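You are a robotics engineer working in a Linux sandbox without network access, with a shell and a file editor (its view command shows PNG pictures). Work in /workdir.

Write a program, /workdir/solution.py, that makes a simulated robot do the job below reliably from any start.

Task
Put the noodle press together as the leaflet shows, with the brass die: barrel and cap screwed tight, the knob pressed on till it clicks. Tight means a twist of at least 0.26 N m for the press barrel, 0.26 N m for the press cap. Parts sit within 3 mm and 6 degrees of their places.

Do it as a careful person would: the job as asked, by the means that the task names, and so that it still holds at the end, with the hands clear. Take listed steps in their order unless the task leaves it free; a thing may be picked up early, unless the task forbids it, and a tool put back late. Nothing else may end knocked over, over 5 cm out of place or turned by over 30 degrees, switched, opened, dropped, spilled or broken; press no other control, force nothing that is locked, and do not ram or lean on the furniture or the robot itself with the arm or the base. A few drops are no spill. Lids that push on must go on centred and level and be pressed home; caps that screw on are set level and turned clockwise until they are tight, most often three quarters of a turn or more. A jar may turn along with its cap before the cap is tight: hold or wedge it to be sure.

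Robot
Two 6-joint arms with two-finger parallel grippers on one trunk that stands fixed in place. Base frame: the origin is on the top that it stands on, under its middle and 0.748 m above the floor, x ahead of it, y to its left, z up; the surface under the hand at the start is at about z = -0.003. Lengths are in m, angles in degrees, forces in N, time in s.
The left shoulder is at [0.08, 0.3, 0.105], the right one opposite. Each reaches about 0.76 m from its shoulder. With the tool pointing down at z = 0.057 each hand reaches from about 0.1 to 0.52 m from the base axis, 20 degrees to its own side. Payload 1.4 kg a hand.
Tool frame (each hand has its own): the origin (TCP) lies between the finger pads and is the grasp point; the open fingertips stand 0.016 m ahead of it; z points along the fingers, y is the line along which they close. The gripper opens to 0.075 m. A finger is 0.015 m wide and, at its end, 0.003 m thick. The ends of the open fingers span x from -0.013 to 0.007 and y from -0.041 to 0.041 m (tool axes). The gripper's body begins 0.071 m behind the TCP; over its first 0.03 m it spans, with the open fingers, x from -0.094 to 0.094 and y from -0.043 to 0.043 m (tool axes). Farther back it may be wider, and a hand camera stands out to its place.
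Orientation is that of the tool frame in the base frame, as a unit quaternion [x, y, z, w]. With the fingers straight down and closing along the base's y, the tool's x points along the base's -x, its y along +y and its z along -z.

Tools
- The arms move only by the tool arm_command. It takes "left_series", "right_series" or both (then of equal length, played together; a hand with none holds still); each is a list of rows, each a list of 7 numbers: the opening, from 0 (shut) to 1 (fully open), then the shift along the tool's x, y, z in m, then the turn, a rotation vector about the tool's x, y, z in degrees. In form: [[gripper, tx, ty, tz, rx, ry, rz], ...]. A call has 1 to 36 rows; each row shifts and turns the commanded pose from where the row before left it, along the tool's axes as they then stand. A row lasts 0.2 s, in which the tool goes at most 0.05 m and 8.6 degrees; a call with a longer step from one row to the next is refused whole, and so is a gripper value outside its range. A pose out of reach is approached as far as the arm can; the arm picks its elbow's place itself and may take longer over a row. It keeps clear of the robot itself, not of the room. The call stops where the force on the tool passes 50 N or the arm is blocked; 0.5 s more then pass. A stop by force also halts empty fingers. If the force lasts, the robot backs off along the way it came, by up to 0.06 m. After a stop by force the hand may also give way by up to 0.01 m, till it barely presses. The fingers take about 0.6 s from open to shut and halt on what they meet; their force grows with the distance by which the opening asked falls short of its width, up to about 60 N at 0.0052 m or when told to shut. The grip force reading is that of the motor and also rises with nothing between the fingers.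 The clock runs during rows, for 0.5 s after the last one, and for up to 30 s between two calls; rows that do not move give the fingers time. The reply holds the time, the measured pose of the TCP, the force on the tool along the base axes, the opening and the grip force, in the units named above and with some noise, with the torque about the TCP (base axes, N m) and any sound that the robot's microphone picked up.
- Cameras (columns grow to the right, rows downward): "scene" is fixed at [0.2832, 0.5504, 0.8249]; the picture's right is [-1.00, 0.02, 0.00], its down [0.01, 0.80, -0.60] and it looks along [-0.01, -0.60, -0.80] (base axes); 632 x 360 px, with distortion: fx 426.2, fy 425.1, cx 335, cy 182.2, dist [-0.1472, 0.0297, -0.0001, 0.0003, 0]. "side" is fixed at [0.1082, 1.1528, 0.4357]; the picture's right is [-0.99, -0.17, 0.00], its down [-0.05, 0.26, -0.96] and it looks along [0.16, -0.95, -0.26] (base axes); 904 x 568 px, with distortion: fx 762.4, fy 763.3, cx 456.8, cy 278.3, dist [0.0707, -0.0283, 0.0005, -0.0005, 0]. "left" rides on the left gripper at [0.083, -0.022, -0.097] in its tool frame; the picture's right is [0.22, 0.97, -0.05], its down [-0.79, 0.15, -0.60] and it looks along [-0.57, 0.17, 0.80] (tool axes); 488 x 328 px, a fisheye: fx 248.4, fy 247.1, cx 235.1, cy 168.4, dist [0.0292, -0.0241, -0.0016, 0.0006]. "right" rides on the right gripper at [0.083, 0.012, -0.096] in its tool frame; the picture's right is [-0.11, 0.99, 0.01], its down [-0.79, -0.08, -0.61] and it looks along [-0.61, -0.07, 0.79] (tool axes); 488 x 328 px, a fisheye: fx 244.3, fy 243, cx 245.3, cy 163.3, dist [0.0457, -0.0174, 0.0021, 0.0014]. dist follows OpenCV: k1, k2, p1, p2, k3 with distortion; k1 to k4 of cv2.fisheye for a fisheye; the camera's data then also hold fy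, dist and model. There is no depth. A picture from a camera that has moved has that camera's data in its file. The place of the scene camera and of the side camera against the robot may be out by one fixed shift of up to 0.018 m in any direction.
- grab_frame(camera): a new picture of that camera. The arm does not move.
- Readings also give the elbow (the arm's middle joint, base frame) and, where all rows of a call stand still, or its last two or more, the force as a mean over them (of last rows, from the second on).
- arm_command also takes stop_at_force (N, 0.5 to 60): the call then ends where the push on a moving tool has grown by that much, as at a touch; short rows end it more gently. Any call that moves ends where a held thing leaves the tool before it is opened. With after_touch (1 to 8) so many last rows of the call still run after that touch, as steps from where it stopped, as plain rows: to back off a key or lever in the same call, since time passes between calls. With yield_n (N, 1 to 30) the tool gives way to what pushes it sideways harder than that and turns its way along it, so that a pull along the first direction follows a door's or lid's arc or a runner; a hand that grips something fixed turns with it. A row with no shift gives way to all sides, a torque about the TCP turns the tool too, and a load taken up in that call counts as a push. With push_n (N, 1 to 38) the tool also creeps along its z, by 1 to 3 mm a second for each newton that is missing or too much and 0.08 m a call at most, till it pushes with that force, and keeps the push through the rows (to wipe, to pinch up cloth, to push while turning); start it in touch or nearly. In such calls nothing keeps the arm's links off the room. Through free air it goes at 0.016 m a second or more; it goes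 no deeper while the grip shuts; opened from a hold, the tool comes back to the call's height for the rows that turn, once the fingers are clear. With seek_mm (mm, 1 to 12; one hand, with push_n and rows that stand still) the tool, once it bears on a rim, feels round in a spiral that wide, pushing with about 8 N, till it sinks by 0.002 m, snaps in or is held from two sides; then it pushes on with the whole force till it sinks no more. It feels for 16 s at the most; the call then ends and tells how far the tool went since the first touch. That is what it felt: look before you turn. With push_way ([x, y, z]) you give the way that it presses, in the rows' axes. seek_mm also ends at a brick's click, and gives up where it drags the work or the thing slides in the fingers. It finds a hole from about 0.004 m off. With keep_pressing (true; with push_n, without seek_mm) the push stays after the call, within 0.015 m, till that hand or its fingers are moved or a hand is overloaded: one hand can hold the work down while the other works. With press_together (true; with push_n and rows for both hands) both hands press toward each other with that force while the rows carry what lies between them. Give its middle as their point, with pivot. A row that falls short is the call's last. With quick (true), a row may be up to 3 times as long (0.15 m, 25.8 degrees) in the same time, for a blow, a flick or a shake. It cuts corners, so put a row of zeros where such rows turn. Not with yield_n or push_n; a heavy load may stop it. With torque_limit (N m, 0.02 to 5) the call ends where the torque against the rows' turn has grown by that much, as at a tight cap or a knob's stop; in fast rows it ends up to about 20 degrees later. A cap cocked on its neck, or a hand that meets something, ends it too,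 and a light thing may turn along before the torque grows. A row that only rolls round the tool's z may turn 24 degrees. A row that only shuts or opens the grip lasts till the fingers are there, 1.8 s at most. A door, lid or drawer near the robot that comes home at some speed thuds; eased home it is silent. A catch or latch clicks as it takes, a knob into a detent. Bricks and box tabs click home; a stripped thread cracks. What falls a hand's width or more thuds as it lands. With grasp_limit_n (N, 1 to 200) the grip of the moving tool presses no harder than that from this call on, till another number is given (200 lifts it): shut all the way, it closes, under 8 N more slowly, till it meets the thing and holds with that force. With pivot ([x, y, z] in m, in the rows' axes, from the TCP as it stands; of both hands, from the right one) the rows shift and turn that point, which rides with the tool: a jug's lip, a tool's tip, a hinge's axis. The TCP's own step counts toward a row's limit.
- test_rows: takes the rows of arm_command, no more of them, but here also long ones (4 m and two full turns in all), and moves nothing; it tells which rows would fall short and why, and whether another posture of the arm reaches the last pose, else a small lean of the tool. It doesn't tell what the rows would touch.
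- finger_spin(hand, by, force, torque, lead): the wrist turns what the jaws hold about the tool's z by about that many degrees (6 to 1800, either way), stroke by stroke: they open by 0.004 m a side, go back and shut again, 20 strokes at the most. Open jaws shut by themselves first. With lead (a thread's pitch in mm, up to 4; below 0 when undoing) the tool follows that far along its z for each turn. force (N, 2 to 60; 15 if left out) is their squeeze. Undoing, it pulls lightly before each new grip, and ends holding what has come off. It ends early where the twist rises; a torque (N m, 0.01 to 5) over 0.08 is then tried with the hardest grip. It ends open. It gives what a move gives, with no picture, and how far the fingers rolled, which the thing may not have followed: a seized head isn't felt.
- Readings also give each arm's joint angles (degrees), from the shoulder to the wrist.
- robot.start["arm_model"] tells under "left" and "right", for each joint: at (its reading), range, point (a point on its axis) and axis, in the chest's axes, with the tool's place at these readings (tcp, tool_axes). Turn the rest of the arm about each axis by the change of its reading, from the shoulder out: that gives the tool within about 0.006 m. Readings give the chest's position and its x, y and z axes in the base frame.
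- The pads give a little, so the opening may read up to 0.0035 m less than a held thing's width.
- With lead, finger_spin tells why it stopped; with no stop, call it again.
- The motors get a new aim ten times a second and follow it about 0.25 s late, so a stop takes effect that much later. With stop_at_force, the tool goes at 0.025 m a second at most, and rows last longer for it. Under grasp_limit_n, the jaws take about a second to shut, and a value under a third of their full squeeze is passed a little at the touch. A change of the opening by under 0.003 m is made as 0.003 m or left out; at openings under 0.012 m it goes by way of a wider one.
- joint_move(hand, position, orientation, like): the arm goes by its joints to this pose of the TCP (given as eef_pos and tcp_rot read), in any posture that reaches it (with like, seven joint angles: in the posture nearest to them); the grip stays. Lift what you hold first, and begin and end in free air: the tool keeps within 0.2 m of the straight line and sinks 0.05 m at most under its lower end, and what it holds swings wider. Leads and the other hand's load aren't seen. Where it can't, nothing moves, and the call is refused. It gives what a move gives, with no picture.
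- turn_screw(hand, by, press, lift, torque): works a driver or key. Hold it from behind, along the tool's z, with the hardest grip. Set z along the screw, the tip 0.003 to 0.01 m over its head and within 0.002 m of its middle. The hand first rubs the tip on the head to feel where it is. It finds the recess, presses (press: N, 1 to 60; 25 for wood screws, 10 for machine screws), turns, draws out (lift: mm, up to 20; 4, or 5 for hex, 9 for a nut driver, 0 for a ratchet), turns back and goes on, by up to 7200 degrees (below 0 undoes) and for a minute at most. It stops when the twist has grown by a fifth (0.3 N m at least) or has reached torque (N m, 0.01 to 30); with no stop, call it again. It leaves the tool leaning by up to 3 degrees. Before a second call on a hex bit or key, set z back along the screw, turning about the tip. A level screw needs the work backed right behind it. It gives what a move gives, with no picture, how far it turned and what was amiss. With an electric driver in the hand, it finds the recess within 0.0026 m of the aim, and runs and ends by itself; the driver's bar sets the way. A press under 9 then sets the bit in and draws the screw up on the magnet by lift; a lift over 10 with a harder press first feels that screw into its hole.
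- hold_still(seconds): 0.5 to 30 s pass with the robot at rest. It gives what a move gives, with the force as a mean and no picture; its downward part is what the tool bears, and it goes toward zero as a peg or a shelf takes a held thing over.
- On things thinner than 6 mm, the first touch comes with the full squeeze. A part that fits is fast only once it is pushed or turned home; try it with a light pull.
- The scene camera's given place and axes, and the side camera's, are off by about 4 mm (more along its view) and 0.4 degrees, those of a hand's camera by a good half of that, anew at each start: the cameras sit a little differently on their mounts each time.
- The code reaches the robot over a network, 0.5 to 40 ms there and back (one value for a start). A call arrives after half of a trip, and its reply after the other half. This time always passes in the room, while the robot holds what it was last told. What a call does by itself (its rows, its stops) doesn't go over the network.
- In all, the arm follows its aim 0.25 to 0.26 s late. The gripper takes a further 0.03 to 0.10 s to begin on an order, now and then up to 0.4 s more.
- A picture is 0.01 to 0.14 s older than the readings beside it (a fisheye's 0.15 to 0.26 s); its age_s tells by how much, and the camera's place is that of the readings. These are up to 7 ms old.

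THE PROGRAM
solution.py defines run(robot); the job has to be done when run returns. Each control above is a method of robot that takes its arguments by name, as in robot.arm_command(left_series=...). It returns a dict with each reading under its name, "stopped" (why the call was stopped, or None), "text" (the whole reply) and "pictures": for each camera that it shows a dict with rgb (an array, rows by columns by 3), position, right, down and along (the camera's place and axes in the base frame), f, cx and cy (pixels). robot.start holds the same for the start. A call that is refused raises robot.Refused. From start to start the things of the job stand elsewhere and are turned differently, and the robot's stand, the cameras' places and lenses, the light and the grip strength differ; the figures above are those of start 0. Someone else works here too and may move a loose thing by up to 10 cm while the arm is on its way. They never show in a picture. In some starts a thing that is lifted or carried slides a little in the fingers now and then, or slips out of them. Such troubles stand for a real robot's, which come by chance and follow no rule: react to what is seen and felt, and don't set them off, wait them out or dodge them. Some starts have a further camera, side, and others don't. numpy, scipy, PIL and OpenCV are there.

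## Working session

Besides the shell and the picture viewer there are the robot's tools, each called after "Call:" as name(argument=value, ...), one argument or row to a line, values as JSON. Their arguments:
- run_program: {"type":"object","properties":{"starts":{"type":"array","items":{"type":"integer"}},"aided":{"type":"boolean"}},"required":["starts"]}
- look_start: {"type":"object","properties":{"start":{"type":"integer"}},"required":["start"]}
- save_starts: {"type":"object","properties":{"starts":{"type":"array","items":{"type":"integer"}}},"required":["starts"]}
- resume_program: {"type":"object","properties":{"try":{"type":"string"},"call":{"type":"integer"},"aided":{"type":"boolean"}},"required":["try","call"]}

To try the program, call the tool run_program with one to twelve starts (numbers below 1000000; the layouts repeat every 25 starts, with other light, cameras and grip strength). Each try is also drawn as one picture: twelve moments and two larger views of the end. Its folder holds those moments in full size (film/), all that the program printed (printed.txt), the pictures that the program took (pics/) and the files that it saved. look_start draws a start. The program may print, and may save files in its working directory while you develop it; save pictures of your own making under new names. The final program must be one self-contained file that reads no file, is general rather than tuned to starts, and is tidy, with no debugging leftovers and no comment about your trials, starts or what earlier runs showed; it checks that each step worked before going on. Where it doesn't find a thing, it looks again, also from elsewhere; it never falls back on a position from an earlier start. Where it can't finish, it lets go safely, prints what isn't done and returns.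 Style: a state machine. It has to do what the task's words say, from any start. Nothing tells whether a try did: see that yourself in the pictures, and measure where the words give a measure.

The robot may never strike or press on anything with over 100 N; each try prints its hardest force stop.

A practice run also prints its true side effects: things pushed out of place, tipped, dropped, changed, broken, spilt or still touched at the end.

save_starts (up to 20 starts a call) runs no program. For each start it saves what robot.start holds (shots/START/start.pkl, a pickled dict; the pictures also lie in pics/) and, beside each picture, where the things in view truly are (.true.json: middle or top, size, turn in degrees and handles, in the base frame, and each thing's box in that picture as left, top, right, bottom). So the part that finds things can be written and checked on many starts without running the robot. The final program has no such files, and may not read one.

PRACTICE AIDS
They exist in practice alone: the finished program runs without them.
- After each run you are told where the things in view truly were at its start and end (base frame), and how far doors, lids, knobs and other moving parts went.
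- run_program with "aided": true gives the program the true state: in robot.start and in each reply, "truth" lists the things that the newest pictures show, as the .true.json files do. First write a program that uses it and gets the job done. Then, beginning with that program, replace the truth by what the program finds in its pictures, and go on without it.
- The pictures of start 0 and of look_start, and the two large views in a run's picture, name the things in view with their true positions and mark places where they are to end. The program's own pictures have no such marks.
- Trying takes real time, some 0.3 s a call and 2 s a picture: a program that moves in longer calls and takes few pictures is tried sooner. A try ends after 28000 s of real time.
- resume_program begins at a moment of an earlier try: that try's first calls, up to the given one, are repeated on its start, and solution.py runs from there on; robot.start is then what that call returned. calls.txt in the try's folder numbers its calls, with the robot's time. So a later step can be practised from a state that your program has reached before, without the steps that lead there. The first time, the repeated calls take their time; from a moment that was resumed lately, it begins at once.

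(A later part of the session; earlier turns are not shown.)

```bash
cd /workdir && cat src/p0_geom.py src/p1_shapes.py src/p2_view.py
```

```text
"""Puts the noodle press together: brass die, barrel, piston, cap and knob, in that order.

The hand cameras find the parts by fitting their outlines.  Every fit also refines one joint
estimate of the table's height, the parts' size and the errors of the arms' readings.  The wrists
cannot point straight down as high as the press stands, so the hands work with leaning fingers
and screw about the press's axis in strokes.  Job, at the end, is the state machine.

Lengths are in metres and angles in radians; DEG and MM mark numbers given in other units.
"""
from dataclasses import dataclass, replace
from enum import Enum, auto
from itertools import chain, product

import cv2
import numpy as np
from scipy.spatial.transform import Rotation

DEG = np.pi / 180
MM = 0.001
UP = np.array([0.0, 0.0, 1.0])
SIDES = ("left", "right")
norm = np.linalg.norm
inverse = np.linalg.inv


# ---------------------------------------------------------------------------------- geometry

def skew(v):
    return np.array([[0, -v[2], v[1]], [v[2], 0, -v[0]], [-v[1], v[0], 0]], float)


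def rotation(vector):
    """The matrix of a rotation vector."""
    return cv2.Rodrigues(np.asarray(vector, float))[0]


def rotation_vector(matrix):
    return Rotation.from_matrix(matrix).as_rotvec()


def turn_between(a, b):
    """The rotation vector that takes direction a to direction b the shortest way."""
    axis = np.cross(a, b)
    return axis / (norm(axis) + 1e-12) * np.arctan2(norm(axis), np.dot(a, b))


def frame(position=(0, 0, 0), axes=np.eye(3)):
    pose = np.eye(4)
    pose[:3, :3], pose[:3, 3] = axes, position
    return pose


def transform(pose, points):
    return np.asarray(points) @ pose[:3, :3].T + pose[:3, 3]


def moved(pose, step):
    """The pose shifted by step[:3] and turned by step[3:] about its own origin (outer axes)."""
    return frame(pose[:3, 3] + step[:3], rotation(step[3:]) @ pose[:3, :3])


def difference(pose, start):
    """The step that moves start to pose."""
    return np.r_[pose[:3, 3] - start[:3, 3], rotation_vector(pose[:3, :3] @ start[:3, :3].T)]


def shifted(pose, shift):
    return frame(pose[:3, 3] + shift, pose[:3, :3])


def turned_about(pose, point, vector):
    turn = rotation(vector)
    return frame(point - turn @ point, turn) @ pose


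def twist_map(point, axes=np.eye(3)):
    """Takes a small shift and a small turn about point, in these axes, to a twist at the origin."""
    return np.block([[axes, skew(point) @ axes], [np.zeros((3, 3)), axes]])


def heading(angle):
    return np.array([np.cos(angle), np.sin(angle), 0.0])


def bearing(vector):
    return np.arctan2(vector[1], vector[0])


def tilt_of(pose):
    """How far the z of a pose is from upright."""
    return np.arctan2(norm(pose[:2, 2]), pose[2, 2])


def wrapped(angle):
    return (angle + np.pi) % (2 * np.pi) - np.pi


def leaning(toward, lean):
    """Tool axes with a level closing line and the fingers leaning from plumb toward a heading."""
    return rotation(UP * toward) @ rotation([0, -lean, 0]) @ np.diag([-1.0, 1.0, -1.0])


# ------------------------------------------------------------------------------------ shapes

class Solid:
    """A turned body.  Its profile lists (radius, height) in mm, counter-clockwise; a third
    number marks a rounded corner, which shows only where it forms the outline."""

    def __init__(self, profile, place=np.eye(4)):
        self.corners = np.array([corner[:2] for corner in profile]) * MM
        self.sharp = [len(corner) == 2 for corner in profile]
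        self.faces = np.roll(self.corners, -1, 0) - self.corners
        self.normals = self.faces[:, ::-1] * [1, -1] / norm(self.faces, axis=1, keepdims=True)
        self.place, self.into = place, inverse(place)

    def edges(self, eye, spacing):
        """Points on the edges that face the eye, their tangents, and which lie on the outline."""
        eye = transform(self.into, eye)
        away, facing = norm(eye[:2]) + 1e-9, bearing(eye)
        found = []
        for i, (radius, height) in enumerate(self.corners):
            if radius > 0:
                count = max(6, int(2 * np.pi * radius / spacing))
                angle = (np.arange(count) + 0.5) * 2 * np.pi / count
                below, above = (n[0] * (away * np.cos(angle) - radius) + n[1] * (eye[2] - height) > 0
                                for n in self.normals[[i - 1, i]])
                keep = (below | above) if self.sharp[i] else (below ^ above)
                c, s = np.cos(angle[keep] + facing), np.sin(angle[keep] + facing)
                found.append(np.column_stack([radius * c, radius * s, height + 0 * c,
                                              -s, c, 0 * c, (below ^ above)[keep]]))
            normal, (wider, higher) = self.normals[i], self.faces[i]
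            count = round(np.hypot(wider, higher) / spacing)
            if normal[0] < 0.05 or count == 0:
                continue
            grazing = (radius - normal[1] * (eye[2] - height) / normal[0]) / away
            if abs(grazing) < 1:
                along = (np.arange(count)[:, None] + 0.5) / count
                for angle in facing + np.arccos(grazing) * np.array([1, -1]):
                    tangent = wider * heading(angle) + higher * UP
                    points = radius * heading(angle) + height * UP + along * tangent
                    found.append(np.hstack([points, np.tile([*tangent / norm(tangent), 1], (count, 1))]))
        found = np.vstack(found)
        return transform(self.place, found[:, :3]), found[:, 3:6] @ self.place[:3, :3].T, found[:, 6] > 0

    def hides(self, points, eye):
        """Which points this body hides from the eye."""
        points = transform(self.into, points)
        ray = transform(self.into, eye) - points
        ray /= norm(ray, axis=1, keepdims=True)
        a, b, c = ((u[:, :2] * v[:, :2]).sum(1) for u, v in ((ray, ray), (ray, points), (points, points)))
        radius, height = self.corners.T[:, :, None]
        wider, higher = self.faces.T[:, :, None]
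        flat = higher == 0
        slope = wider / np.where(flat, 1, higher)
        reach = (height - points[:, 2]) / (ray[:, 2] + 1e-12)
        out = np.sqrt(np.abs(a * reach ** 2 + 2 * b * reach + c)) - radius
        hit = flat & (reach > 0.6 * MM) & (out * (out - wider) < 0)
        cone, growth = radius + slope * (points[:, 2] - height), slope * ray[:, 2]
        square, linear = a - growth ** 2 + 1e-12, b - cone * growth
        root = linear ** 2 - square * (c - cone ** 2)
        for sign in (1, -1):
            reach = (sign * np.sqrt(np.abs(root)) - linear) / square
            up = points[:, 2] + reach * ray[:, 2] - height
            hit |= (root > 0) & (reach > 0.6 * MM) & (up * (up - higher) < 0)
        return hit.any(0)


def tube(start, end, radius):
    """A round bar between two points (all in mm)."""
    length = norm(end - start)
    return Solid([(0, 0), (radius, 0, 1), (radius, length, 1), (0, length)],
                 frame(start * MM, rotation(turn_between(UP, end - start))))


class Shape:
    """A part of middling size: its origin is the middle of its foot, its z is its axis.
    Falls are the tilts from upright, in degrees, at which it can come to rest."""

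    def __init__(self, *solids, falls=()):
        self.solids, self.falls = solids, np.array(falls) * DEG
        self.corners = np.vstack([solid.corners for solid in solids])
        self.radius, self.height = self.corners.max(0)

    def ground(self, axis, height):
        """From its origin to the ground under the point of its axis at that height."""
        depth = max(0, *self.corners @ [norm(axis[:2]), -axis[2]])
        return height * axis * [1, 1, 0] - depth * UP

    def edges(self, eye, spacing):
        points, tangents, outline = map(np.concatenate, zip(*(s.edges(eye, spacing) for s in self.solids)))
        seen = ~self.hides(points, eye)
        return points[seen], tangents[seen], outline[seen]

    def hides(self, points, eye):
        return np.any([solid.hides(points, eye) for solid in self.solids], axis=0)


RING = Solid([(65.8, 1.5), (84.8, 1.5), (84.8, 9.9), (65.8, 9.9)])
NECK = Solid([(18.3, 76.8), (32.9, 76.8), (32.9, 83.5), (24.2, 83.5), (24.2, 95.4), (22.9, 95.4),
              (22.9, 90.8), (18.3, 90.8)])
LEGS = [tube(r0 * heading(angle) + z0 * UP, r1 * heading(angle) + z1 * UP, 5.1)
        for angle in (0, 120 * DEG, 240 * DEG)
        for r0, z0, r1, z1 in ((75.4, 11.2, 61.1, 68.6), (56.7, 74.1, 32, 80.3))]
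SHAPES = {
    "stand": Shape(RING, NECK, *LEGS),
    "die": Shape(Solid([(0, 0.5), (21.8, 0.5), (21.8, 7), (18.3, 7), (18.3, 1.6), (0, 1.6)]), falls=[180, 90]),
    "barrel": Shape(Solid([(25.5, 0), (28.6, 0), (28.6, 16.7), (23.6, 16.7), (23.6, 92.6),
                           (20.9, 92.6), (20.9, 12), (25.5, 12)]), falls=[180, 95]),
    "piston": Shape(Solid([(0, 0.5), (20, 0.5), (20, 9.2), (4.6, 9.2), (4.6, 114.5), (3.65, 114.5),
                           (3.65, 127.7), (0, 127.7)]), falls=[98]),
    "cap": Shape(Solid([(24, 0), (27.7, 0), (27.7, 12.6), (9.4, 12.6), (9.4, 20), (5.3, 20),
                        (5.3, 10), (24, 10)]), falls=[180, 90]),
    "knob": Shape(Solid([(0, 0), (12.35, 0), (12.35, 16.9), (19.6, 18.6, 1), (22.1, 20.7, 1), (22.1, 30.7, 1),
                         (20.4, 33.4, 1), (12.3, 37.2, 1), (0, 38.1, 1)]), falls=[180, 90, 65]),
}
ROUND_STAND = Shape(RING, NECK)
TRAY_FLOOR, TRAY_RIM = 4 * MM, 12 * MM

# One finger in the tool's axes, y counted from its pad: the edges that its camera sees, and its hull.
FINGER_EDGES = np.array([[(-41, 1.66, -23), (-6.2, 0, 16.3)], [(4, 0.66, 17.6), (5.4, 3, 16.65)],
                         [(5.4, 3, 16.65), (5.75, 7.7, -11.4)], [(5.75, 7.7, -11.4), (5.6, 20.55, -41.9)]]) * MM
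FINGER_HULLS = [np.array(hull) * MM for hull in (
    [(5, 0, 17), (-7, 0, 17), (5, 3, 17), (-7, 3, 17), (6, 0, -11), (6, 8, -11), (-31, 0, -11), (-31, 8, -11)],
    [(6, 0, -11), (6, 8, -11), (-31, 0, -11), (-31, 8, -11), (6, 25, -48), (6, 28, -62), (6, 0, -62),
     (-80, 0, -62), (-60, 38, -62)])]


# ---------------------------------------------------------------------------------- pictures

@dataclass
class Posture:
    """An arm as its motors tell it."""
    pose: np.ndarray       # of the tool
    joints: np.ndarray
    jacobian: np.ndarray
    weight: np.ndarray     # torque of the arm's own weight on each joint
    way: np.ndarray        # the way each joint turned last, from -1 to 1


class View:
    """One picture from a hand's fisheye camera."""
    CHANNELS = np.float32([[0.33, 0.34, 0.33], [0.8, 0, -0.8], [0.5, -1, 0.5]])
    DIRECTIONS = 12

    def __init__(self, picture, side, posture, mount, gap):
        self.side, self.posture, self.gap = side, posture, gap
        self.focal = np.array([picture["f"], picture["fy"]])
        self.centre = np.array([picture["cx"], picture["cy"]])
        self.lens = np.r_[np.asarray(picture["dist"])[3::-1], 1.0]
        raw = np.asarray(picture["rgb"], np.float32)
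        self.colour = cv2.GaussianBlur(raw, (0, 0), 1.0)
        self.image = cv2.GaussianBlur(raw, (0, 0), 0.9) @ self.CHANNELS.T
        self.image[..., 0] = cv2.GaussianBlur(raw @ self.CHANNELS[0], (0, 0), 0.6)
        self.clear = self._clear_of_gripper(mount)
        gripper = self.colour[(cv2.erode(np.uint8(~self.clear), np.ones((15, 15))) > 0) & (self.colour.max(2) > 12)]
        self.colour /= np.median(gripper / gripper.mean(1, keepdims=True), axis=0)
        self._edge_maps = {}

    def project(self, points):
        """Pixels of points given in the camera's axes."""
        off = np.hypot(points[..., 0], points[..., 1]) + 1e-12
        angle = np.arctan2(off, points[..., 2])
        bent = angle * np.polyval(self.lens, np.minimum(angle ** 2, 2.0))
        return points[..., :2] * (bent / off)[..., None] * self.focal + self.centre

    def _clear_of_gripper(self, mount):
        rows, columns = np.indices(self.colour.shape[:2])
        rim = norm((np.dstack([columns, rows]) - self.centre) / self.focal, axis=2) > 0.9
        clear = np.uint8(~(rim & (self.colour.max(2) < 10)))
        body = np.array([(x, y, z) for x in (-90, 5) for y in (-60, 60) for z in (-56, -100)]) * MM
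        fingers = [(hull + [0, self.gap / 2, 0]) * [1, sign, 1] for hull in FINGER_HULLS for sign in (1, -1)]
        for hull in fingers + [body]:
            dense = (hull[:, None] + hull).reshape(-1, 3) / 2
            pixels = self.project(transform(inverse(mount), dense)).round().astype(np.int32)
            cv2.fillConvexPoly(clear, cv2.convexHull(pixels), 0)
        return cv2.erode(clear, np.ones((5, 5)), borderValue=0) > 0

    def index(self, pixels):
        """Rows and columns of pixels; those outside land on the border, which is never clear."""
        pixels = (pixels + 0.5).astype(int)
        return tuple(np.clip(pixels[..., 1 - i], 0, self.clear.shape[i] - 1) for i in (0, 1))

    @staticmethod
    def _edge_worth(across, along, light):
        """From 0 to 1: how plainly an edge shows, by the squared gradients across and along it."""
        return across / (across + 6 * along + (1 + 0.03 * light) ** 2)

    def edge_match(self, pixels, normals, slack):
        """How plainly edges with these normals show within slack pixels of these places."""
        if not self._edge_maps:
            gx, gy = (cv2.Sobel(self.image, -1, *order, scale=1 / 8) for order in ((1, 0), (0, 1)))
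            xx, xy, yy = (gx * gx).sum(2), (gx * gy).sum(2), (gy * gy).sum(2)
            maps = []
            for angle in np.arange(self.DIRECTIONS) * np.pi / self.DIRECTIONS:
                c, s = float(np.cos(angle)), float(np.sin(angle))
                across = c * c * xx + 2 * c * s * xy + s * s * yy
                beside = [cv2.warpAffine(across, np.float32([[1, 0, k * c], [0, 1, k * s]]), across.shape[::-1])
                          for k in (1.5, -1.5)]
                crest = (across >= np.maximum(*beside)) & self.clear
                maps.append(np.uint8(250 * crest * self._edge_worth(across, xx + yy - across, self.image[..., 0])))
            self._edge_maps[0] = np.array(maps)
        if slack not in self._edge_maps:
            disc = cv2.getStructuringElement(cv2.MORPH_ELLIPSE, (2 * slack + 1, 2 * slack + 1))
            self._edge_maps[slack] = np.array([cv2.GaussianBlur(cv2.dilate(layer, disc), (0, 0), slack / 2)
                                               for layer in self._edge_maps[0]])
        direction = np.arctan2(normals[..., 1], normals[..., 0]) * self.DIRECTIONS / np.pi
        return self._edge_maps[slack][(direction.round().astype(int) % self.DIRECTIONS, *self.index(pixels))] / 250

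    def edges_near(self, pixels, normals):
        """For each pixel the plainest few edges along its normal: their offsets and their worth."""
        offsets = np.arange(-6, 6.1, 0.5)
        line = pixels[:, None] + offsets[:, None] * normals[:, None]
        aside = 1.2 * normals[:, None, ::-1] * [1, -1]
        one, middle, other = (cv2.remap(self.image, np.float32(line + k * aside), None, cv2.INTER_CUBIC,
                                        borderMode=cv2.BORDER_REPLICATE) for k in (-1, 0, 1))
        mean = (one + middle + other) / 3
        across = norm(mean[:, 4:] - mean[:, :-4], axis=2) / 2
        along = norm(one - other, axis=2)[:, 3:-3] / 2.4
        before, at, after = across[:, :-2], across[:, 1:-1], across[:, 2:]
        crest = (at > before) & (at >= after)
        worth = crest * self._edge_worth(at ** 2, along ** 2, mean[:, 3:-3, 0])
        places = offsets[3:-3] + crest * 0.25 * (before - after) / np.minimum(before - 2 * at + after, -1e-6)
        best = np.argsort(-worth, axis=1)[:, :4]
        return np.take_along_axis(places, best, 1), np.take_along_axis(worth, best, 1)

    def colours(self, pixels):
        """Colours at pixels, balanced so that the gripper is grey."""
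        return self.colour[self.index(pixels)]
```

```bash
cd /workdir && cat src/p3_world.py src/p4_find.py
```

```text
# ------------------------------------------------------------------------------ the estimate

PLAINLY = 0.5              # the quality of a fit from which on a thing counts as seen


@dataclass
class Thing:
    carrier: str           # "table", "stand", or the side of the hand that holds it
    place: np.ndarray      # its expected pose on the carrier


@dataclass
class Outline:
    """Expected edge points in a picture."""
    pixels: np.ndarray
    normals: np.ndarray
    slopes: np.ndarray     # change of the pixels with the estimated numbers
    outer: np.ndarray      # which points lie on a silhouette
    share: float           # how much of the whole is in sight


@dataclass
class Fit:
    quality: float         # from 0 to 1: how much of the silhouette was met by edges
    share: float
    merit: float = -np.inf
    mean: np.ndarray = None
    spread: np.ndarray = None
    inner: tuple = None


class World:
    """A Kalman filter over the errors of both arms and cameras, the table's height, the parts'
    size and the pose of every part.  Its measurements are edges in the hands' pictures."""
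    ARM_DOUBT = np.r_[np.array([1, 1.5, 1.2, 1.8, 1.2, 2.5]) * DEG,            # joints' zeros
                      np.array([0.01, 0.15, 0.25, 0.35, 0.25, 0.01]) * DEG,    # sag for each N m
                      np.full(6, 0.6 * DEG),                                   # joints' scales
                      np.array([0.05, 0.08, 0.06, 0.1, 0.1, 0.2]) * DEG,       # backlash
                      np.full(3, 2 * MM), np.full(3, 0.3 * DEG),               # foot of the arm
                      np.full(3, 3.5 * MM), np.full(3, 0.3 * DEG)]             # tool
    PLAY = np.array([0.07, 0.1, 0.1, 0.14, 0.14, 0.16]) * DEG
    MOUNT_DOUBT = np.r_[2 * MM, 2 * MM, 3.5 * MM, np.full(3, 0.2 * DEG)]
    MODEL_DOUBT = np.r_[np.full(3, 0.15 * MM), np.full(3, 0.12 * DEG), 0.002]

    def __init__(self, mounts):
        self.mounts = mounts
        self.things = {}
        self.last_joints = {side: np.zeros(6) for side in SIDES}
        doubts = {"table": [8 * MM], "size": [0.03], "model": self.MODEL_DOUBT}
        doubts.update({name: np.zeros(6) for name in SHAPES})
        for side in SIDES:
            doubts.update({("arm", side): self.ARM_DOUBT, ("play", side): self.PLAY,
                           ("mount", side): self.MOUNT_DOUBT})
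        ends = np.cumsum([len(doubt) for doubt in doubts.values()])
        self.slot = {key: slice(end - len(doubts[key]), end) for key, end in zip(doubts, ends)}
        self.mean = np.zeros(ends[-1])
        self.spread = np.diag(np.concatenate(list(doubts.values())) ** 2)

    # What is estimated

    def value(self, key):
        return self.mean[self.slot[key]]

    @property
    def size(self):
        return 1 + self.value("size")[0]

    @property
    def table(self):
        return self.value("table")[0]

    def loosen(self, key, doubt, keep=1.0):
        """Keeps only that share of what is known about some numbers, and adds new doubt."""
        slot = self.slot[key]
        self.mean[slot] *= keep
        self.spread[slot] *= keep
        self.spread[:, slot] *= keep
        self.spread[slot, slot] += np.diag(np.square(doubt))

    def put(self, name, carrier, place, doubt):
        self.things[name] = Thing(carrier, place)
        self.loosen(name, doubt, keep=0.0)

    def carried_by(self, carrier):
        return [name for name, thing in self.things.items() if thing.carrier == carrier]

    def standing(self):
        """The things with a known place that no hand holds."""
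        return self.carried_by("table") + (self.carried_by("stand") if "stand" in self.things else [])

    def mount(self, side):
        return self.mounts[side] @ moved(np.eye(4), self.value(("mount", side)))

    @staticmethod
    def _arm_errors(posture):
        """How each of an arm's unknowns moves its tool."""
        jacobian, pose = posture.jacobian, posture.pose
        middle = np.array([0, 15, 85, 55, 90, 0]) * DEG
        return np.hstack([jacobian, jacobian * posture.weight, jacobian * (posture.joints - middle),
                          jacobian * posture.way, twist_map(-pose[:3, 3]), np.kron(np.eye(2), pose[:3, :3])])

    def _play_kept(self, side, posture):
        return np.exp(-np.abs(posture.joints - self.last_joints[side]).max() / (25 * DEG))

    def tool_error(self, side, posture):
        """The step from where a tool is read to where it truly is."""
        play = self.value(("play", side)) * self._play_kept(side, posture)
        return self._arm_errors(posture) @ self.value(("arm", side)) + posture.jacobian @ play

    def tool(self, side, posture):
        return moved(posture.pose, self.tool_error(side, posture))

    def camera(self, view):
        return self.tool(view.side, view.posture) @ self.mount(view.side)

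    def place(self, name):
        """A part's pose on its carrier."""
        thing, step = self.things[name], self.value(name)
        if thing.carrier in SIDES:
            return moved(np.eye(4), step) @ thing.place
        place = moved(thing.place, step)
        if thing.carrier == "stand":
            place[:3, 3] *= self.size
        return place

    def _carrier_pose(self, name, posture):
        carrier = self.things[name].carrier
        if carrier in SIDES:
            return self.tool(carrier, posture)
        return self.pose("stand") if carrier == "stand" else frame(UP * self.table)

    def pose(self, name, posture=None):
        """A part's pose in the base frame; a held one needs the posture of its arm."""
        return self._carrier_pose(name, posture) @ self.place(name)

    def position(self, name):
        return self.pose(name)[:3, 3]

    # What a picture should show

    def _twists(self, name, view):
        """How a hand, the table or a part moves with each of the estimated numbers."""
        twists = np.zeros((6, len(self.mean)))
        if name == "table":
            twists[2, self.slot[name]] = 1
        elif name in SIDES:
            at_tool = twist_map(view.posture.pose[:3, 3])
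            twists[:, self.slot["arm", name]] = at_tool @ self._arm_errors(view.posture)
            twists[:, self.slot["play", name]] = at_tool @ view.posture.jacobian
        else:
            carrier, base = self.things[name].carrier, self._carrier_pose(name, view.posture)
            pivot = base[:3, 3] if carrier in SIDES else self.position(name)
            twists = self._twists(carrier, view)
            twists[:, self.slot[name]] = twist_map(pivot, base[:3, :3])
        return twists

    def hidden(self, view, points, but=None):
        """Which points lie behind a known part."""
        eye = self.camera(view)[:3, 3]
        rays = (points - eye) / norm(points - eye, axis=1, keepdims=True)
        hidden = np.zeros(len(points), bool)
        for name in self.standing() + self.carried_by(view.side):
            if name != but:
                shape, pose = SHAPES[name], self.pose(name, view.posture)
                to_middle = transform(pose, UP * shape.height / 2) - eye
                near = norm(np.cross(rays, to_middle), axis=1) < 1.1 * np.hypot(shape.radius, shape.height / 2)
                if near.any():
                    into = inverse(pose)
                    hidden[near] |= shape.hides(transform(into, points[near]) / self.size,
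                                                transform(into, eye) / self.size)
        return hidden

    def _between_fingers(self, view, points):
        """Which points the camera sees in the gap of its own fingers."""
        points = transform(inverse(self.tool(view.side, view.posture)), points)
        return ((np.abs(points[:, 1]) < view.gap / 2 - 3 * MM) & (points[:, 2] > -50 * MM)
                & (norm(points, axis=1) < 0.07) & (abs(self.mount(view.side)[1, 3]) < view.gap / 2 + 5 * MM))

    def _edge_points(self, view, name, eye):
        """Points and tangents in the base frame, which are outer ones, and the centre of scaling."""
        if name == "fingers":
            rows = [np.r_[start + (end - start) * along + [0, view.gap / 2, 0], end - start] * ([1, sign, 1] * 2)
                    for sign in (1, -1) for start, end in FINGER_EDGES
                    for along in np.linspace(0, 1, 4 + int(norm(end - start) / (3 * MM)))[1:-1]]
            rows, tool = np.array(rows), self.tool(view.side, view.posture)
            points = transform(tool, rows[:, :3])
            return points, rows[:, 3:] @ tool[:3, :3].T, np.ones(len(rows), bool), points
        shape, pose = SHAPES[name], self.pose(name, view.posture)
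        eye = transform(inverse(pose), eye) / self.size
        spacing = min(4 * MM, 3 * norm(eye - UP * shape.height / 2) / view.focal[0])
        points, tangents, outer = shape.edges(eye, spacing)
        centre = self.position("stand") if self.things[name].carrier == "stand" else pose[:3, 3]
        return transform(pose, points * self.size), tangents @ pose[:3, :3].T, outer, centre

    def outline(self, view, names):
        camera = self.camera(view)
        into = inverse(camera)
        camera_twists = self._twists(view.side, view)
        camera_twists[:, self.slot["mount", view.side]] = twist_map(camera[:3, 3], camera[:3, :3])
        pieces, whole, middle = [], 0, None
        for name in names:
            points, tangents, outer, centre = self._edge_points(view, name, camera[:3, 3])
            middle = points.mean(0) if middle is None else middle
            whole += outer.sum()
            pixels = view.project(transform(into, points))
            seen = view.clear[view.index(pixels)] | self._between_fingers(view, points) | (name == "fingers")
            seen[seen] = ~self.hidden(view, points[seen], but=name)
            growth = (points - centre)[seen] / self.size
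            points, tangents, pixels = points[seen], tangents[seen], pixels[seen]
            nudged = view.project(transform(into, points[:, None] + 1e-5 * np.eye(3)))
            shift = (nudged - pixels[:, None]).transpose(0, 2, 1) / 1e-5
            twists = self._twists(view.side if name == "fingers" else name, view) - camera_twists
            model = self.slot["model"].start
            twists[:, model:model + 6] = twist_map(middle)
            slopes = np.concatenate([shift, np.cross(points[:, None], shift)], axis=2) @ twists
            slopes[:, :, self.slot["size"]] = shift @ growth[:, :, None]
            slopes[:, :, model + 6:model + 7] = shift @ (points - middle)[:, :, None]
            along = (shift @ tangents[:, :, None])[:, :, 0]
            normals = along[:, ::-1] * [1, -1] / (norm(along, axis=1, keepdims=True) + 1e-12)
            pieces.append((pixels, normals, slopes, outer[seen]))
        pixels, normals, slopes, outer = map(np.concatenate, zip(*pieces))
        return Outline(pixels, normals, slopes, outer, outer.sum() / max(whole, 1))

    # Fitting

    def begin(self, view):
        """Takes note of a new picture: the joints' play has changed since the last one."""
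        keep = 0.97 * self._play_kept(view.side, view.posture)
        self.loosen(("play", view.side), self.PLAY * np.sqrt(1 - keep ** 2), keep)
        self.last_joints[view.side] = view.posture.joints

    def pin(self, view, name):
        """Learns that a part shows in this picture about where it is now expected."""
        slopes = self.outline(view, [name]).slopes
        if len(slopes):
            shared = self.spread @ slopes.mean(0).T
            self.spread -= shared @ np.linalg.solve(slopes.mean(0) @ shared + 9 * np.eye(2), shared.T)

    @staticmethod
    def _guesses(view, outline, root):
        """A few distinct corrections, in units of doubt, that bring the outline onto edges."""
        random = np.random.default_rng(0)
        some = np.argsort(random.random(len(outline.outer)) - 0.5 * outline.outer)[:130]
        slopes = (outline.slopes[some] @ root).reshape(-1, len(root))
        shapes, sizes, axes = np.linalg.svd(slopes / np.sqrt(len(some)), full_matrices=False)
        wide = sizes > 0.5
        if sizes[0] < 1.0:
            return [np.zeros(len(root))]
        sizes, axes = sizes[wide], axes[wide]
        shapes = np.float32(shapes[:, wide] * sizes * np.sqrt(len(some))).T
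        cloud = 1.3 * random.standard_normal((int(np.clip(300 * sizes[0], 500, 5000)), len(sizes)))
        for slack in (6, 4, 3, 2, 2, 1, 1):
            if slack > max(2, sizes[0]):
                continue
            pixels = np.float32(outline.pixels[some]) + (np.float32(cloud) @ shapes).reshape(len(cloud), -1, 2)
            match = view.edge_match(pixels, outline.normals[some], slack).mean(1)
            best = cloud[np.argsort(0.004 * (cloud ** 2).sum(1) - match)[:60]]
            jitter = random.standard_normal((14, *best.shape)) * np.minimum(0.6, 0.55 * slack / sizes)
            cloud = np.vstack([best, *(best + jitter)])
        guesses = [np.zeros(len(sizes))]
        for guess in best:
            if len(guesses) < 4 and all(norm((guess - other) * sizes) > 1.5 for other in guesses):
                guesses.append(guess)
        return [guess @ axes for guess in guesses]

    def _refine(self, view, names, root, guess):
        """Draws the outline onto the nearest edges, from a guess; the estimate stays as it is."""
        prior, fit = self.mean, Fit(0.0, 0.0)
        for widths in ((2, 1.5, 1.2, 1), (1, 0.8, 0.7, 0.7, 0.7)):
            self.mean = prior + root @ guess
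            outline = self.outline(view, names)
            self.mean = prior
            if outline.outer.sum() < 12:
                return Fit(0.0, outline.share)
            offsets, worth = view.edges_near(outline.pixels, outline.normals)
            slopes = np.einsum("ni,nij->nj", outline.normals, outline.slopes) @ root
            offsets = offsets + (slopes @ guess)[:, None]
            trust = np.where(outline.outer, 1.5, 0.7)
            for width in widths:
                pull = worth * np.exp(-0.5 * ((offsets - (slopes @ guess)[:, None]) / width) ** 2)
                total = pull.sum(1)
                weights = trust / (total + 0.25)
                firmness = np.eye(len(root)) + slopes.T @ (slopes * (weights * total)[:, None])
                guess = np.linalg.solve(firmness, slopes.T @ (weights * (pull * offsets).sum(1)))
            merit = 0.5 * np.mean(trust * np.log1p(total / 0.25)) * min(len(total), 150) - 0.5 * guess @ guess
            fit = Fit(np.mean(np.minimum(total / 0.35, 1)[outline.outer]), outline.share, merit,
                      prior + root @ guess, root @ np.linalg.solve(firmness, root.T), (total, outline.outer))
        return fit

    def try_fit(self, view, names):
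        """The best fit of these parts, taken together, to a picture."""
        self.loosen("model", self.MODEL_DOUBT, keep=0.0)
        outline = self.outline(view, names)
        if outline.outer.sum() < 12:
            return Fit(0.0, outline.share)
        root = np.linalg.cholesky(self.spread + 1e-12 * np.eye(len(self.mean)))
        fits = [self._refine(view, names, root, guess) for guess in self._guesses(view, outline, root)]
        return max(fits, key=lambda fit: fit.merit)

    def accept(self, fit):
        self.mean, self.spread = fit.mean.copy(), (fit.spread + fit.spread.T) / 2

    def fit(self, view, names):
        """Fits parts to a picture and learns from it if they are plainly there."""
        fit = self.try_fit(view, names)
        if fit.quality >= PLAINLY:
            self.accept(fit)

    def _fit_moved(self, view, names, doubt, shift=0):
        before = self.saved()
        self.value(names[0])[:3] += shift
        self.loosen(names[0], doubt)
        fit = self.try_fit(view, names)
        self.restore(before)
        return fit

    def track(self, view, names, doubt, shifts=()):
        """Fits parts to a picture, allowing that the first may have moved by about doubt, and if
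        that fits poorly, by one of the shifts.  Returns how plainly the parts are there; 1 if the
        picture cannot show them."""
        fit = self.try_fit(view, names)
        if fit.mean is None:
            return 1.0
        other = self._fit_moved(view, names, doubt)
        if other.merit > fit.merit + 8 and other.quality > 0.6:
            fit = other
        if fit.quality < 0.75:
            others = [self._fit_moved(view, names, doubt, shift) for shift in shifts]
            fit = max([other for other in others if other.quality > max(0.75, fit.quality + 0.15)],
                      key=lambda other: other.merit * other.quality, default=fit)
        if fit.quality >= PLAINLY:
            self.accept(fit)
        return fit.quality

    def saved(self):
        return dict(self.things), self.mean.copy(), self.spread.copy()

    def restore(self, saved):
        self.things, self.mean, self.spread = dict(saved[0]), saved[1].copy(), saved[2].copy()


# ----------------------------------------------------------------------------------- finding

BODY_HEIGHTS = {"stand": 9 * MM, "die": 4 * MM, "barrel": 40 * MM, "piston": 8 * MM, "cap": 11 * MM, "knob": 27 * MM}
BLUE = -0.05               # the warmth of colour below which something is a tray


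def floor_of(name):
    return 0.0 if name == "stand" else TRAY_FLOOR


def ramp(value, nought, one):
    return np.clip((value - nought) / (one - nought), 0, 1)


def warmth_of(colour):
    return (colour[..., 0] - colour[..., 2]) / (colour[..., 0] + colour[..., 2] + 10)


def body_points(name):
    """Points of a part at which its colour is taken."""
    radius = SHAPES[name].radius * (0.89 if name == "stand" else 0.6)
    return np.array([radius * heading(angle) + BODY_HEIGHTS[name] * UP for angle in np.arange(8) * 45 * DEG])


def colour_match(view, name, pixels):
    """From 0 to 1: whether the pixels are grey like the stand, red like the knob, or brass."""
    seen = view.clear[view.index(pixels)][..., None] + 1e-6
    colour = (view.colours(pixels) * seen).sum(-2) / seen.sum(-2)
    if name == "stand":
        return ramp(np.abs(warmth_of(colour)), 0.14, 0.06) * ramp(colour.mean(-1), 190, 120)
    red, green, blue = np.moveaxis(colour, -1, 0)
    redness = ramp((red - green) / np.maximum(red - blue, 1), 0.5, 0.65)
    return ramp(warmth_of(colour), 0, 0.14) * (0.2 + 0.8 * (redness if name == "knob" else 1 - redness))


def grounded(world, view, name, place):
    """A part that shows so on a tray is there if there is blue round it, else lower, on the table."""
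    camera, foot = world.camera(view), place[:3, 3] * [1, 1, 0] + (world.table + floor_of(name)) * UP
    ring = [foot + (SHAPES[name].radius + 8 * MM) * heading(angle) for angle in np.arange(24) * 15 * DEG]
    pixels = view.project(transform(inverse(camera), ring))
    if np.any(view.clear[view.index(pixels)] & (warmth_of(view.colours(pixels)) < BLUE)):
        return place
    ray = foot - camera[:3, 3]
    return shifted(place, -ray / ray[2] * floor_of(name))


def outline_match(view, shape, pose, size, into):
    """How plainly a picture shows a silhouette, and how blue it is round it, for a pose that is
    given from the camera's place and for each of several turns into the camera's axes."""
    points, tangents, outer = shape.edges(inverse(pose)[:3, 3] / size, 10 * MM if shape.height > 0.05 else 4 * MM)
    points, tangents = points[outer] * size, tangents[outer]
    outward = points * [1, 1, 0] / norm(points[:, :2], axis=1, keepdims=True)
    pixels, ahead, around = (view.project(np.float32(transform(pose, points + nudge)) @ into)
                             for nudge in (0, MM * tangents, 12 * MM * outward))
    seen = view.clear[view.index(pixels)]
    edges = view.edge_match(pixels, (ahead - pixels)[..., ::-1] * [1, -1], 3 if shape.height > 0.05 else 2)
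    blue = ramp(warmth_of(view.colours(around)), -0.03, -0.12)
    return (edges * seen).sum(1) / np.maximum(seen.sum(1), 0.8 * len(points)), (blue * seen).sum(1) / (seen.sum(1) + 1)


def sightings(world, view, name, tilt, anywhere):
    """Scores and places on the table where a picture seems to show a part with this tilt.
    Unless it may be anywhere, places on a tray score higher."""
    camera = world.camera(view)
    shape = ROUND_STAND if name == "stand" else SHAPES[name]
    height = camera[2, 3] - world.table - floor_of(name)
    large, lying = shape.height > 0.05, np.sin(tilt) > 0.5
    step = (4 if large else 3) / view.focal[0]
    sizes = world.size * np.array([0.95, 1, 1.05] if large and not lying else [1])
    yaws = np.arange(0, 360, 8 if large else 20) * DEG if lying else [0]
    scores, places, found = [np.zeros(0)], [np.zeros((0, 3, 4))], []
    for dip in np.arange(step, 72 * DEG, step):
        foot = np.array([height * np.tan(dip), 0, -height])
        turns = Rotation.from_rotvec(np.arange(0, 2 * np.pi, step / np.sin(dip))[:, None] * UP).as_matrix()
        middles = view.project(turns @ (foot + UP * shape.height / 3) @ camera[:3, :3])
        turns = turns[((middles > 0) & (middles < view.clear.shape[::-1])).all(1)]
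        into = np.float32(turns.transpose(0, 2, 1) @ camera[:3, :3])
        for size, yaw in product(sizes, yaws) if len(turns) else []:
            axes = rotation(UP * yaw) @ rotation([0, tilt, 0])
            pose = frame(foot - size * shape.ground(axes[:, 2], shape.height / 2), axes)
            colour = colour_match(view, name, view.project(transform(pose, body_points(name)) @ into))
            likely = colour > 0.1
            if likely.any():
                edges, blue = outline_match(view, shape, pose, size, into[likely])
                ground = 1 if anywhere else 0.6 + 0.4 * blue
                score = edges * ground * (0.3 + 0.7 * colour[likely]) * (1.15 - 0.4 * norm(foot))
                scores.append(score[score > 0.3])
                places.append(turns[likely][score > 0.3] @ pose[:3])
    scores, places = np.concatenate(scores), np.concatenate(places)
    places[:, :, 3] += camera[:3, 3] - world.table * UP
    middles = (places @ [0, 0, shape.height / 2, 1])[:, :2]
    for other in world.carried_by("table"):
        room = max(SHAPES[other].radius, shape.radius) + 10 * MM
        scores[norm(middles - world.position(other)[:2], axis=1) < room] = 0
    while len(found) < 3 and scores.any():
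        best = scores.argmax()
        found.append((scores[best], grounded(world, view, name, frame(places[best, :, 3], places[best, :, :3]))))
        scores[norm(middles - middles[best], axis=1) < 0.03] = 0
    return found


def adopt(world, view, name, place, doubt):
    """Enters a sighting into the estimate; returns how the whole outline of the part fits there."""
    before, trials = world.saved(), []
    for yaw in np.arange(0, 120, 20) * DEG if name == "stand" else [0]:
        world.restore(before)
        world.begin(view)
        world.put(name, "table", place @ frame(axes=rotation(UP * yaw)), doubt)
        world.pin(view, name)
        trials.append((world.try_fit(view, [name]), world.saved()))
    fit, state = max(trials, key=lambda trial: trial[0].merit)
    world.restore(state)
    return fit


def confirm(world, views, name, place, doubt):
    """Fits a sighting to its own picture, the first, and to the others.  Returns the fits to
    those that show it, if most of those that should do so bear it out."""
    fits, votes = [], -0.5
    for view in views:
        if fits:
            world.begin(view)
        fit = world.try_fit(view, [name]) if fits else adopt(world, view, name, place, doubt)
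        if fit.share > 0.5 or not fits:
            if fit.quality > 0.65:
                world.accept(fit)
                fits.append(fit)
            votes += 1 if fit.quality > 0.65 else -1
            if not fits:
                break
    return fits if votes > 0 else []


class Ground:
    """What a picture shows of the ground round a place.  The trays are blue and flat; where the
    blue ends there is a tray's rim, or something lies there."""
    CELL = 3 * MM

    def __init__(self, world, view, place):
        ticks = np.arange(-45, 46) * self.CELL
        self.points = np.dstack(np.meshgrid(place[0] + ticks, place[1] + ticks, world.table + 9 * MM))
        pixels = view.project(transform(inverse(world.camera(view)), self.points))
        hidden = world.hidden(view, self.points.reshape(-1, 3)).reshape(len(ticks), -1)
        for name in world.carried_by("table"):
            hidden |= norm((self.points - world.position(name))[..., :2], axis=2) < SHAPES[name].radius * world.size
        seen = view.clear[view.index(pixels)] & ~self._widened(hidden, 4 * MM)
        colours = view.colours(pixels)
        blue = cv2.medianBlur(np.uint8(warmth_of(colours) < BLUE), 3) > 0
        self.tray, self.other = seen & blue, seen & ~blue & (colours.max(2) > 28)

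    def _widened(self, cells, by):
        across = 2 * round(by / self.CELL) + 1
        disc = cv2.getStructuringElement(cv2.MORPH_ELLIPSE, (across, across))
        return cv2.dilate(np.uint8(cells), disc) > 0

    def bumps(self):
        return self.points[self.tray & self._widened(self.other, self.CELL)]

    def bare_spots(self, radius):
        """Places on a tray with nothing that near them."""
        taken = self._widened(np.pad(~self.tray, 1, constant_values=True), radius)[1:-1, 1:-1]
        return self.points[~taken] + (TRAY_FLOOR - 9 * MM) * UP
```

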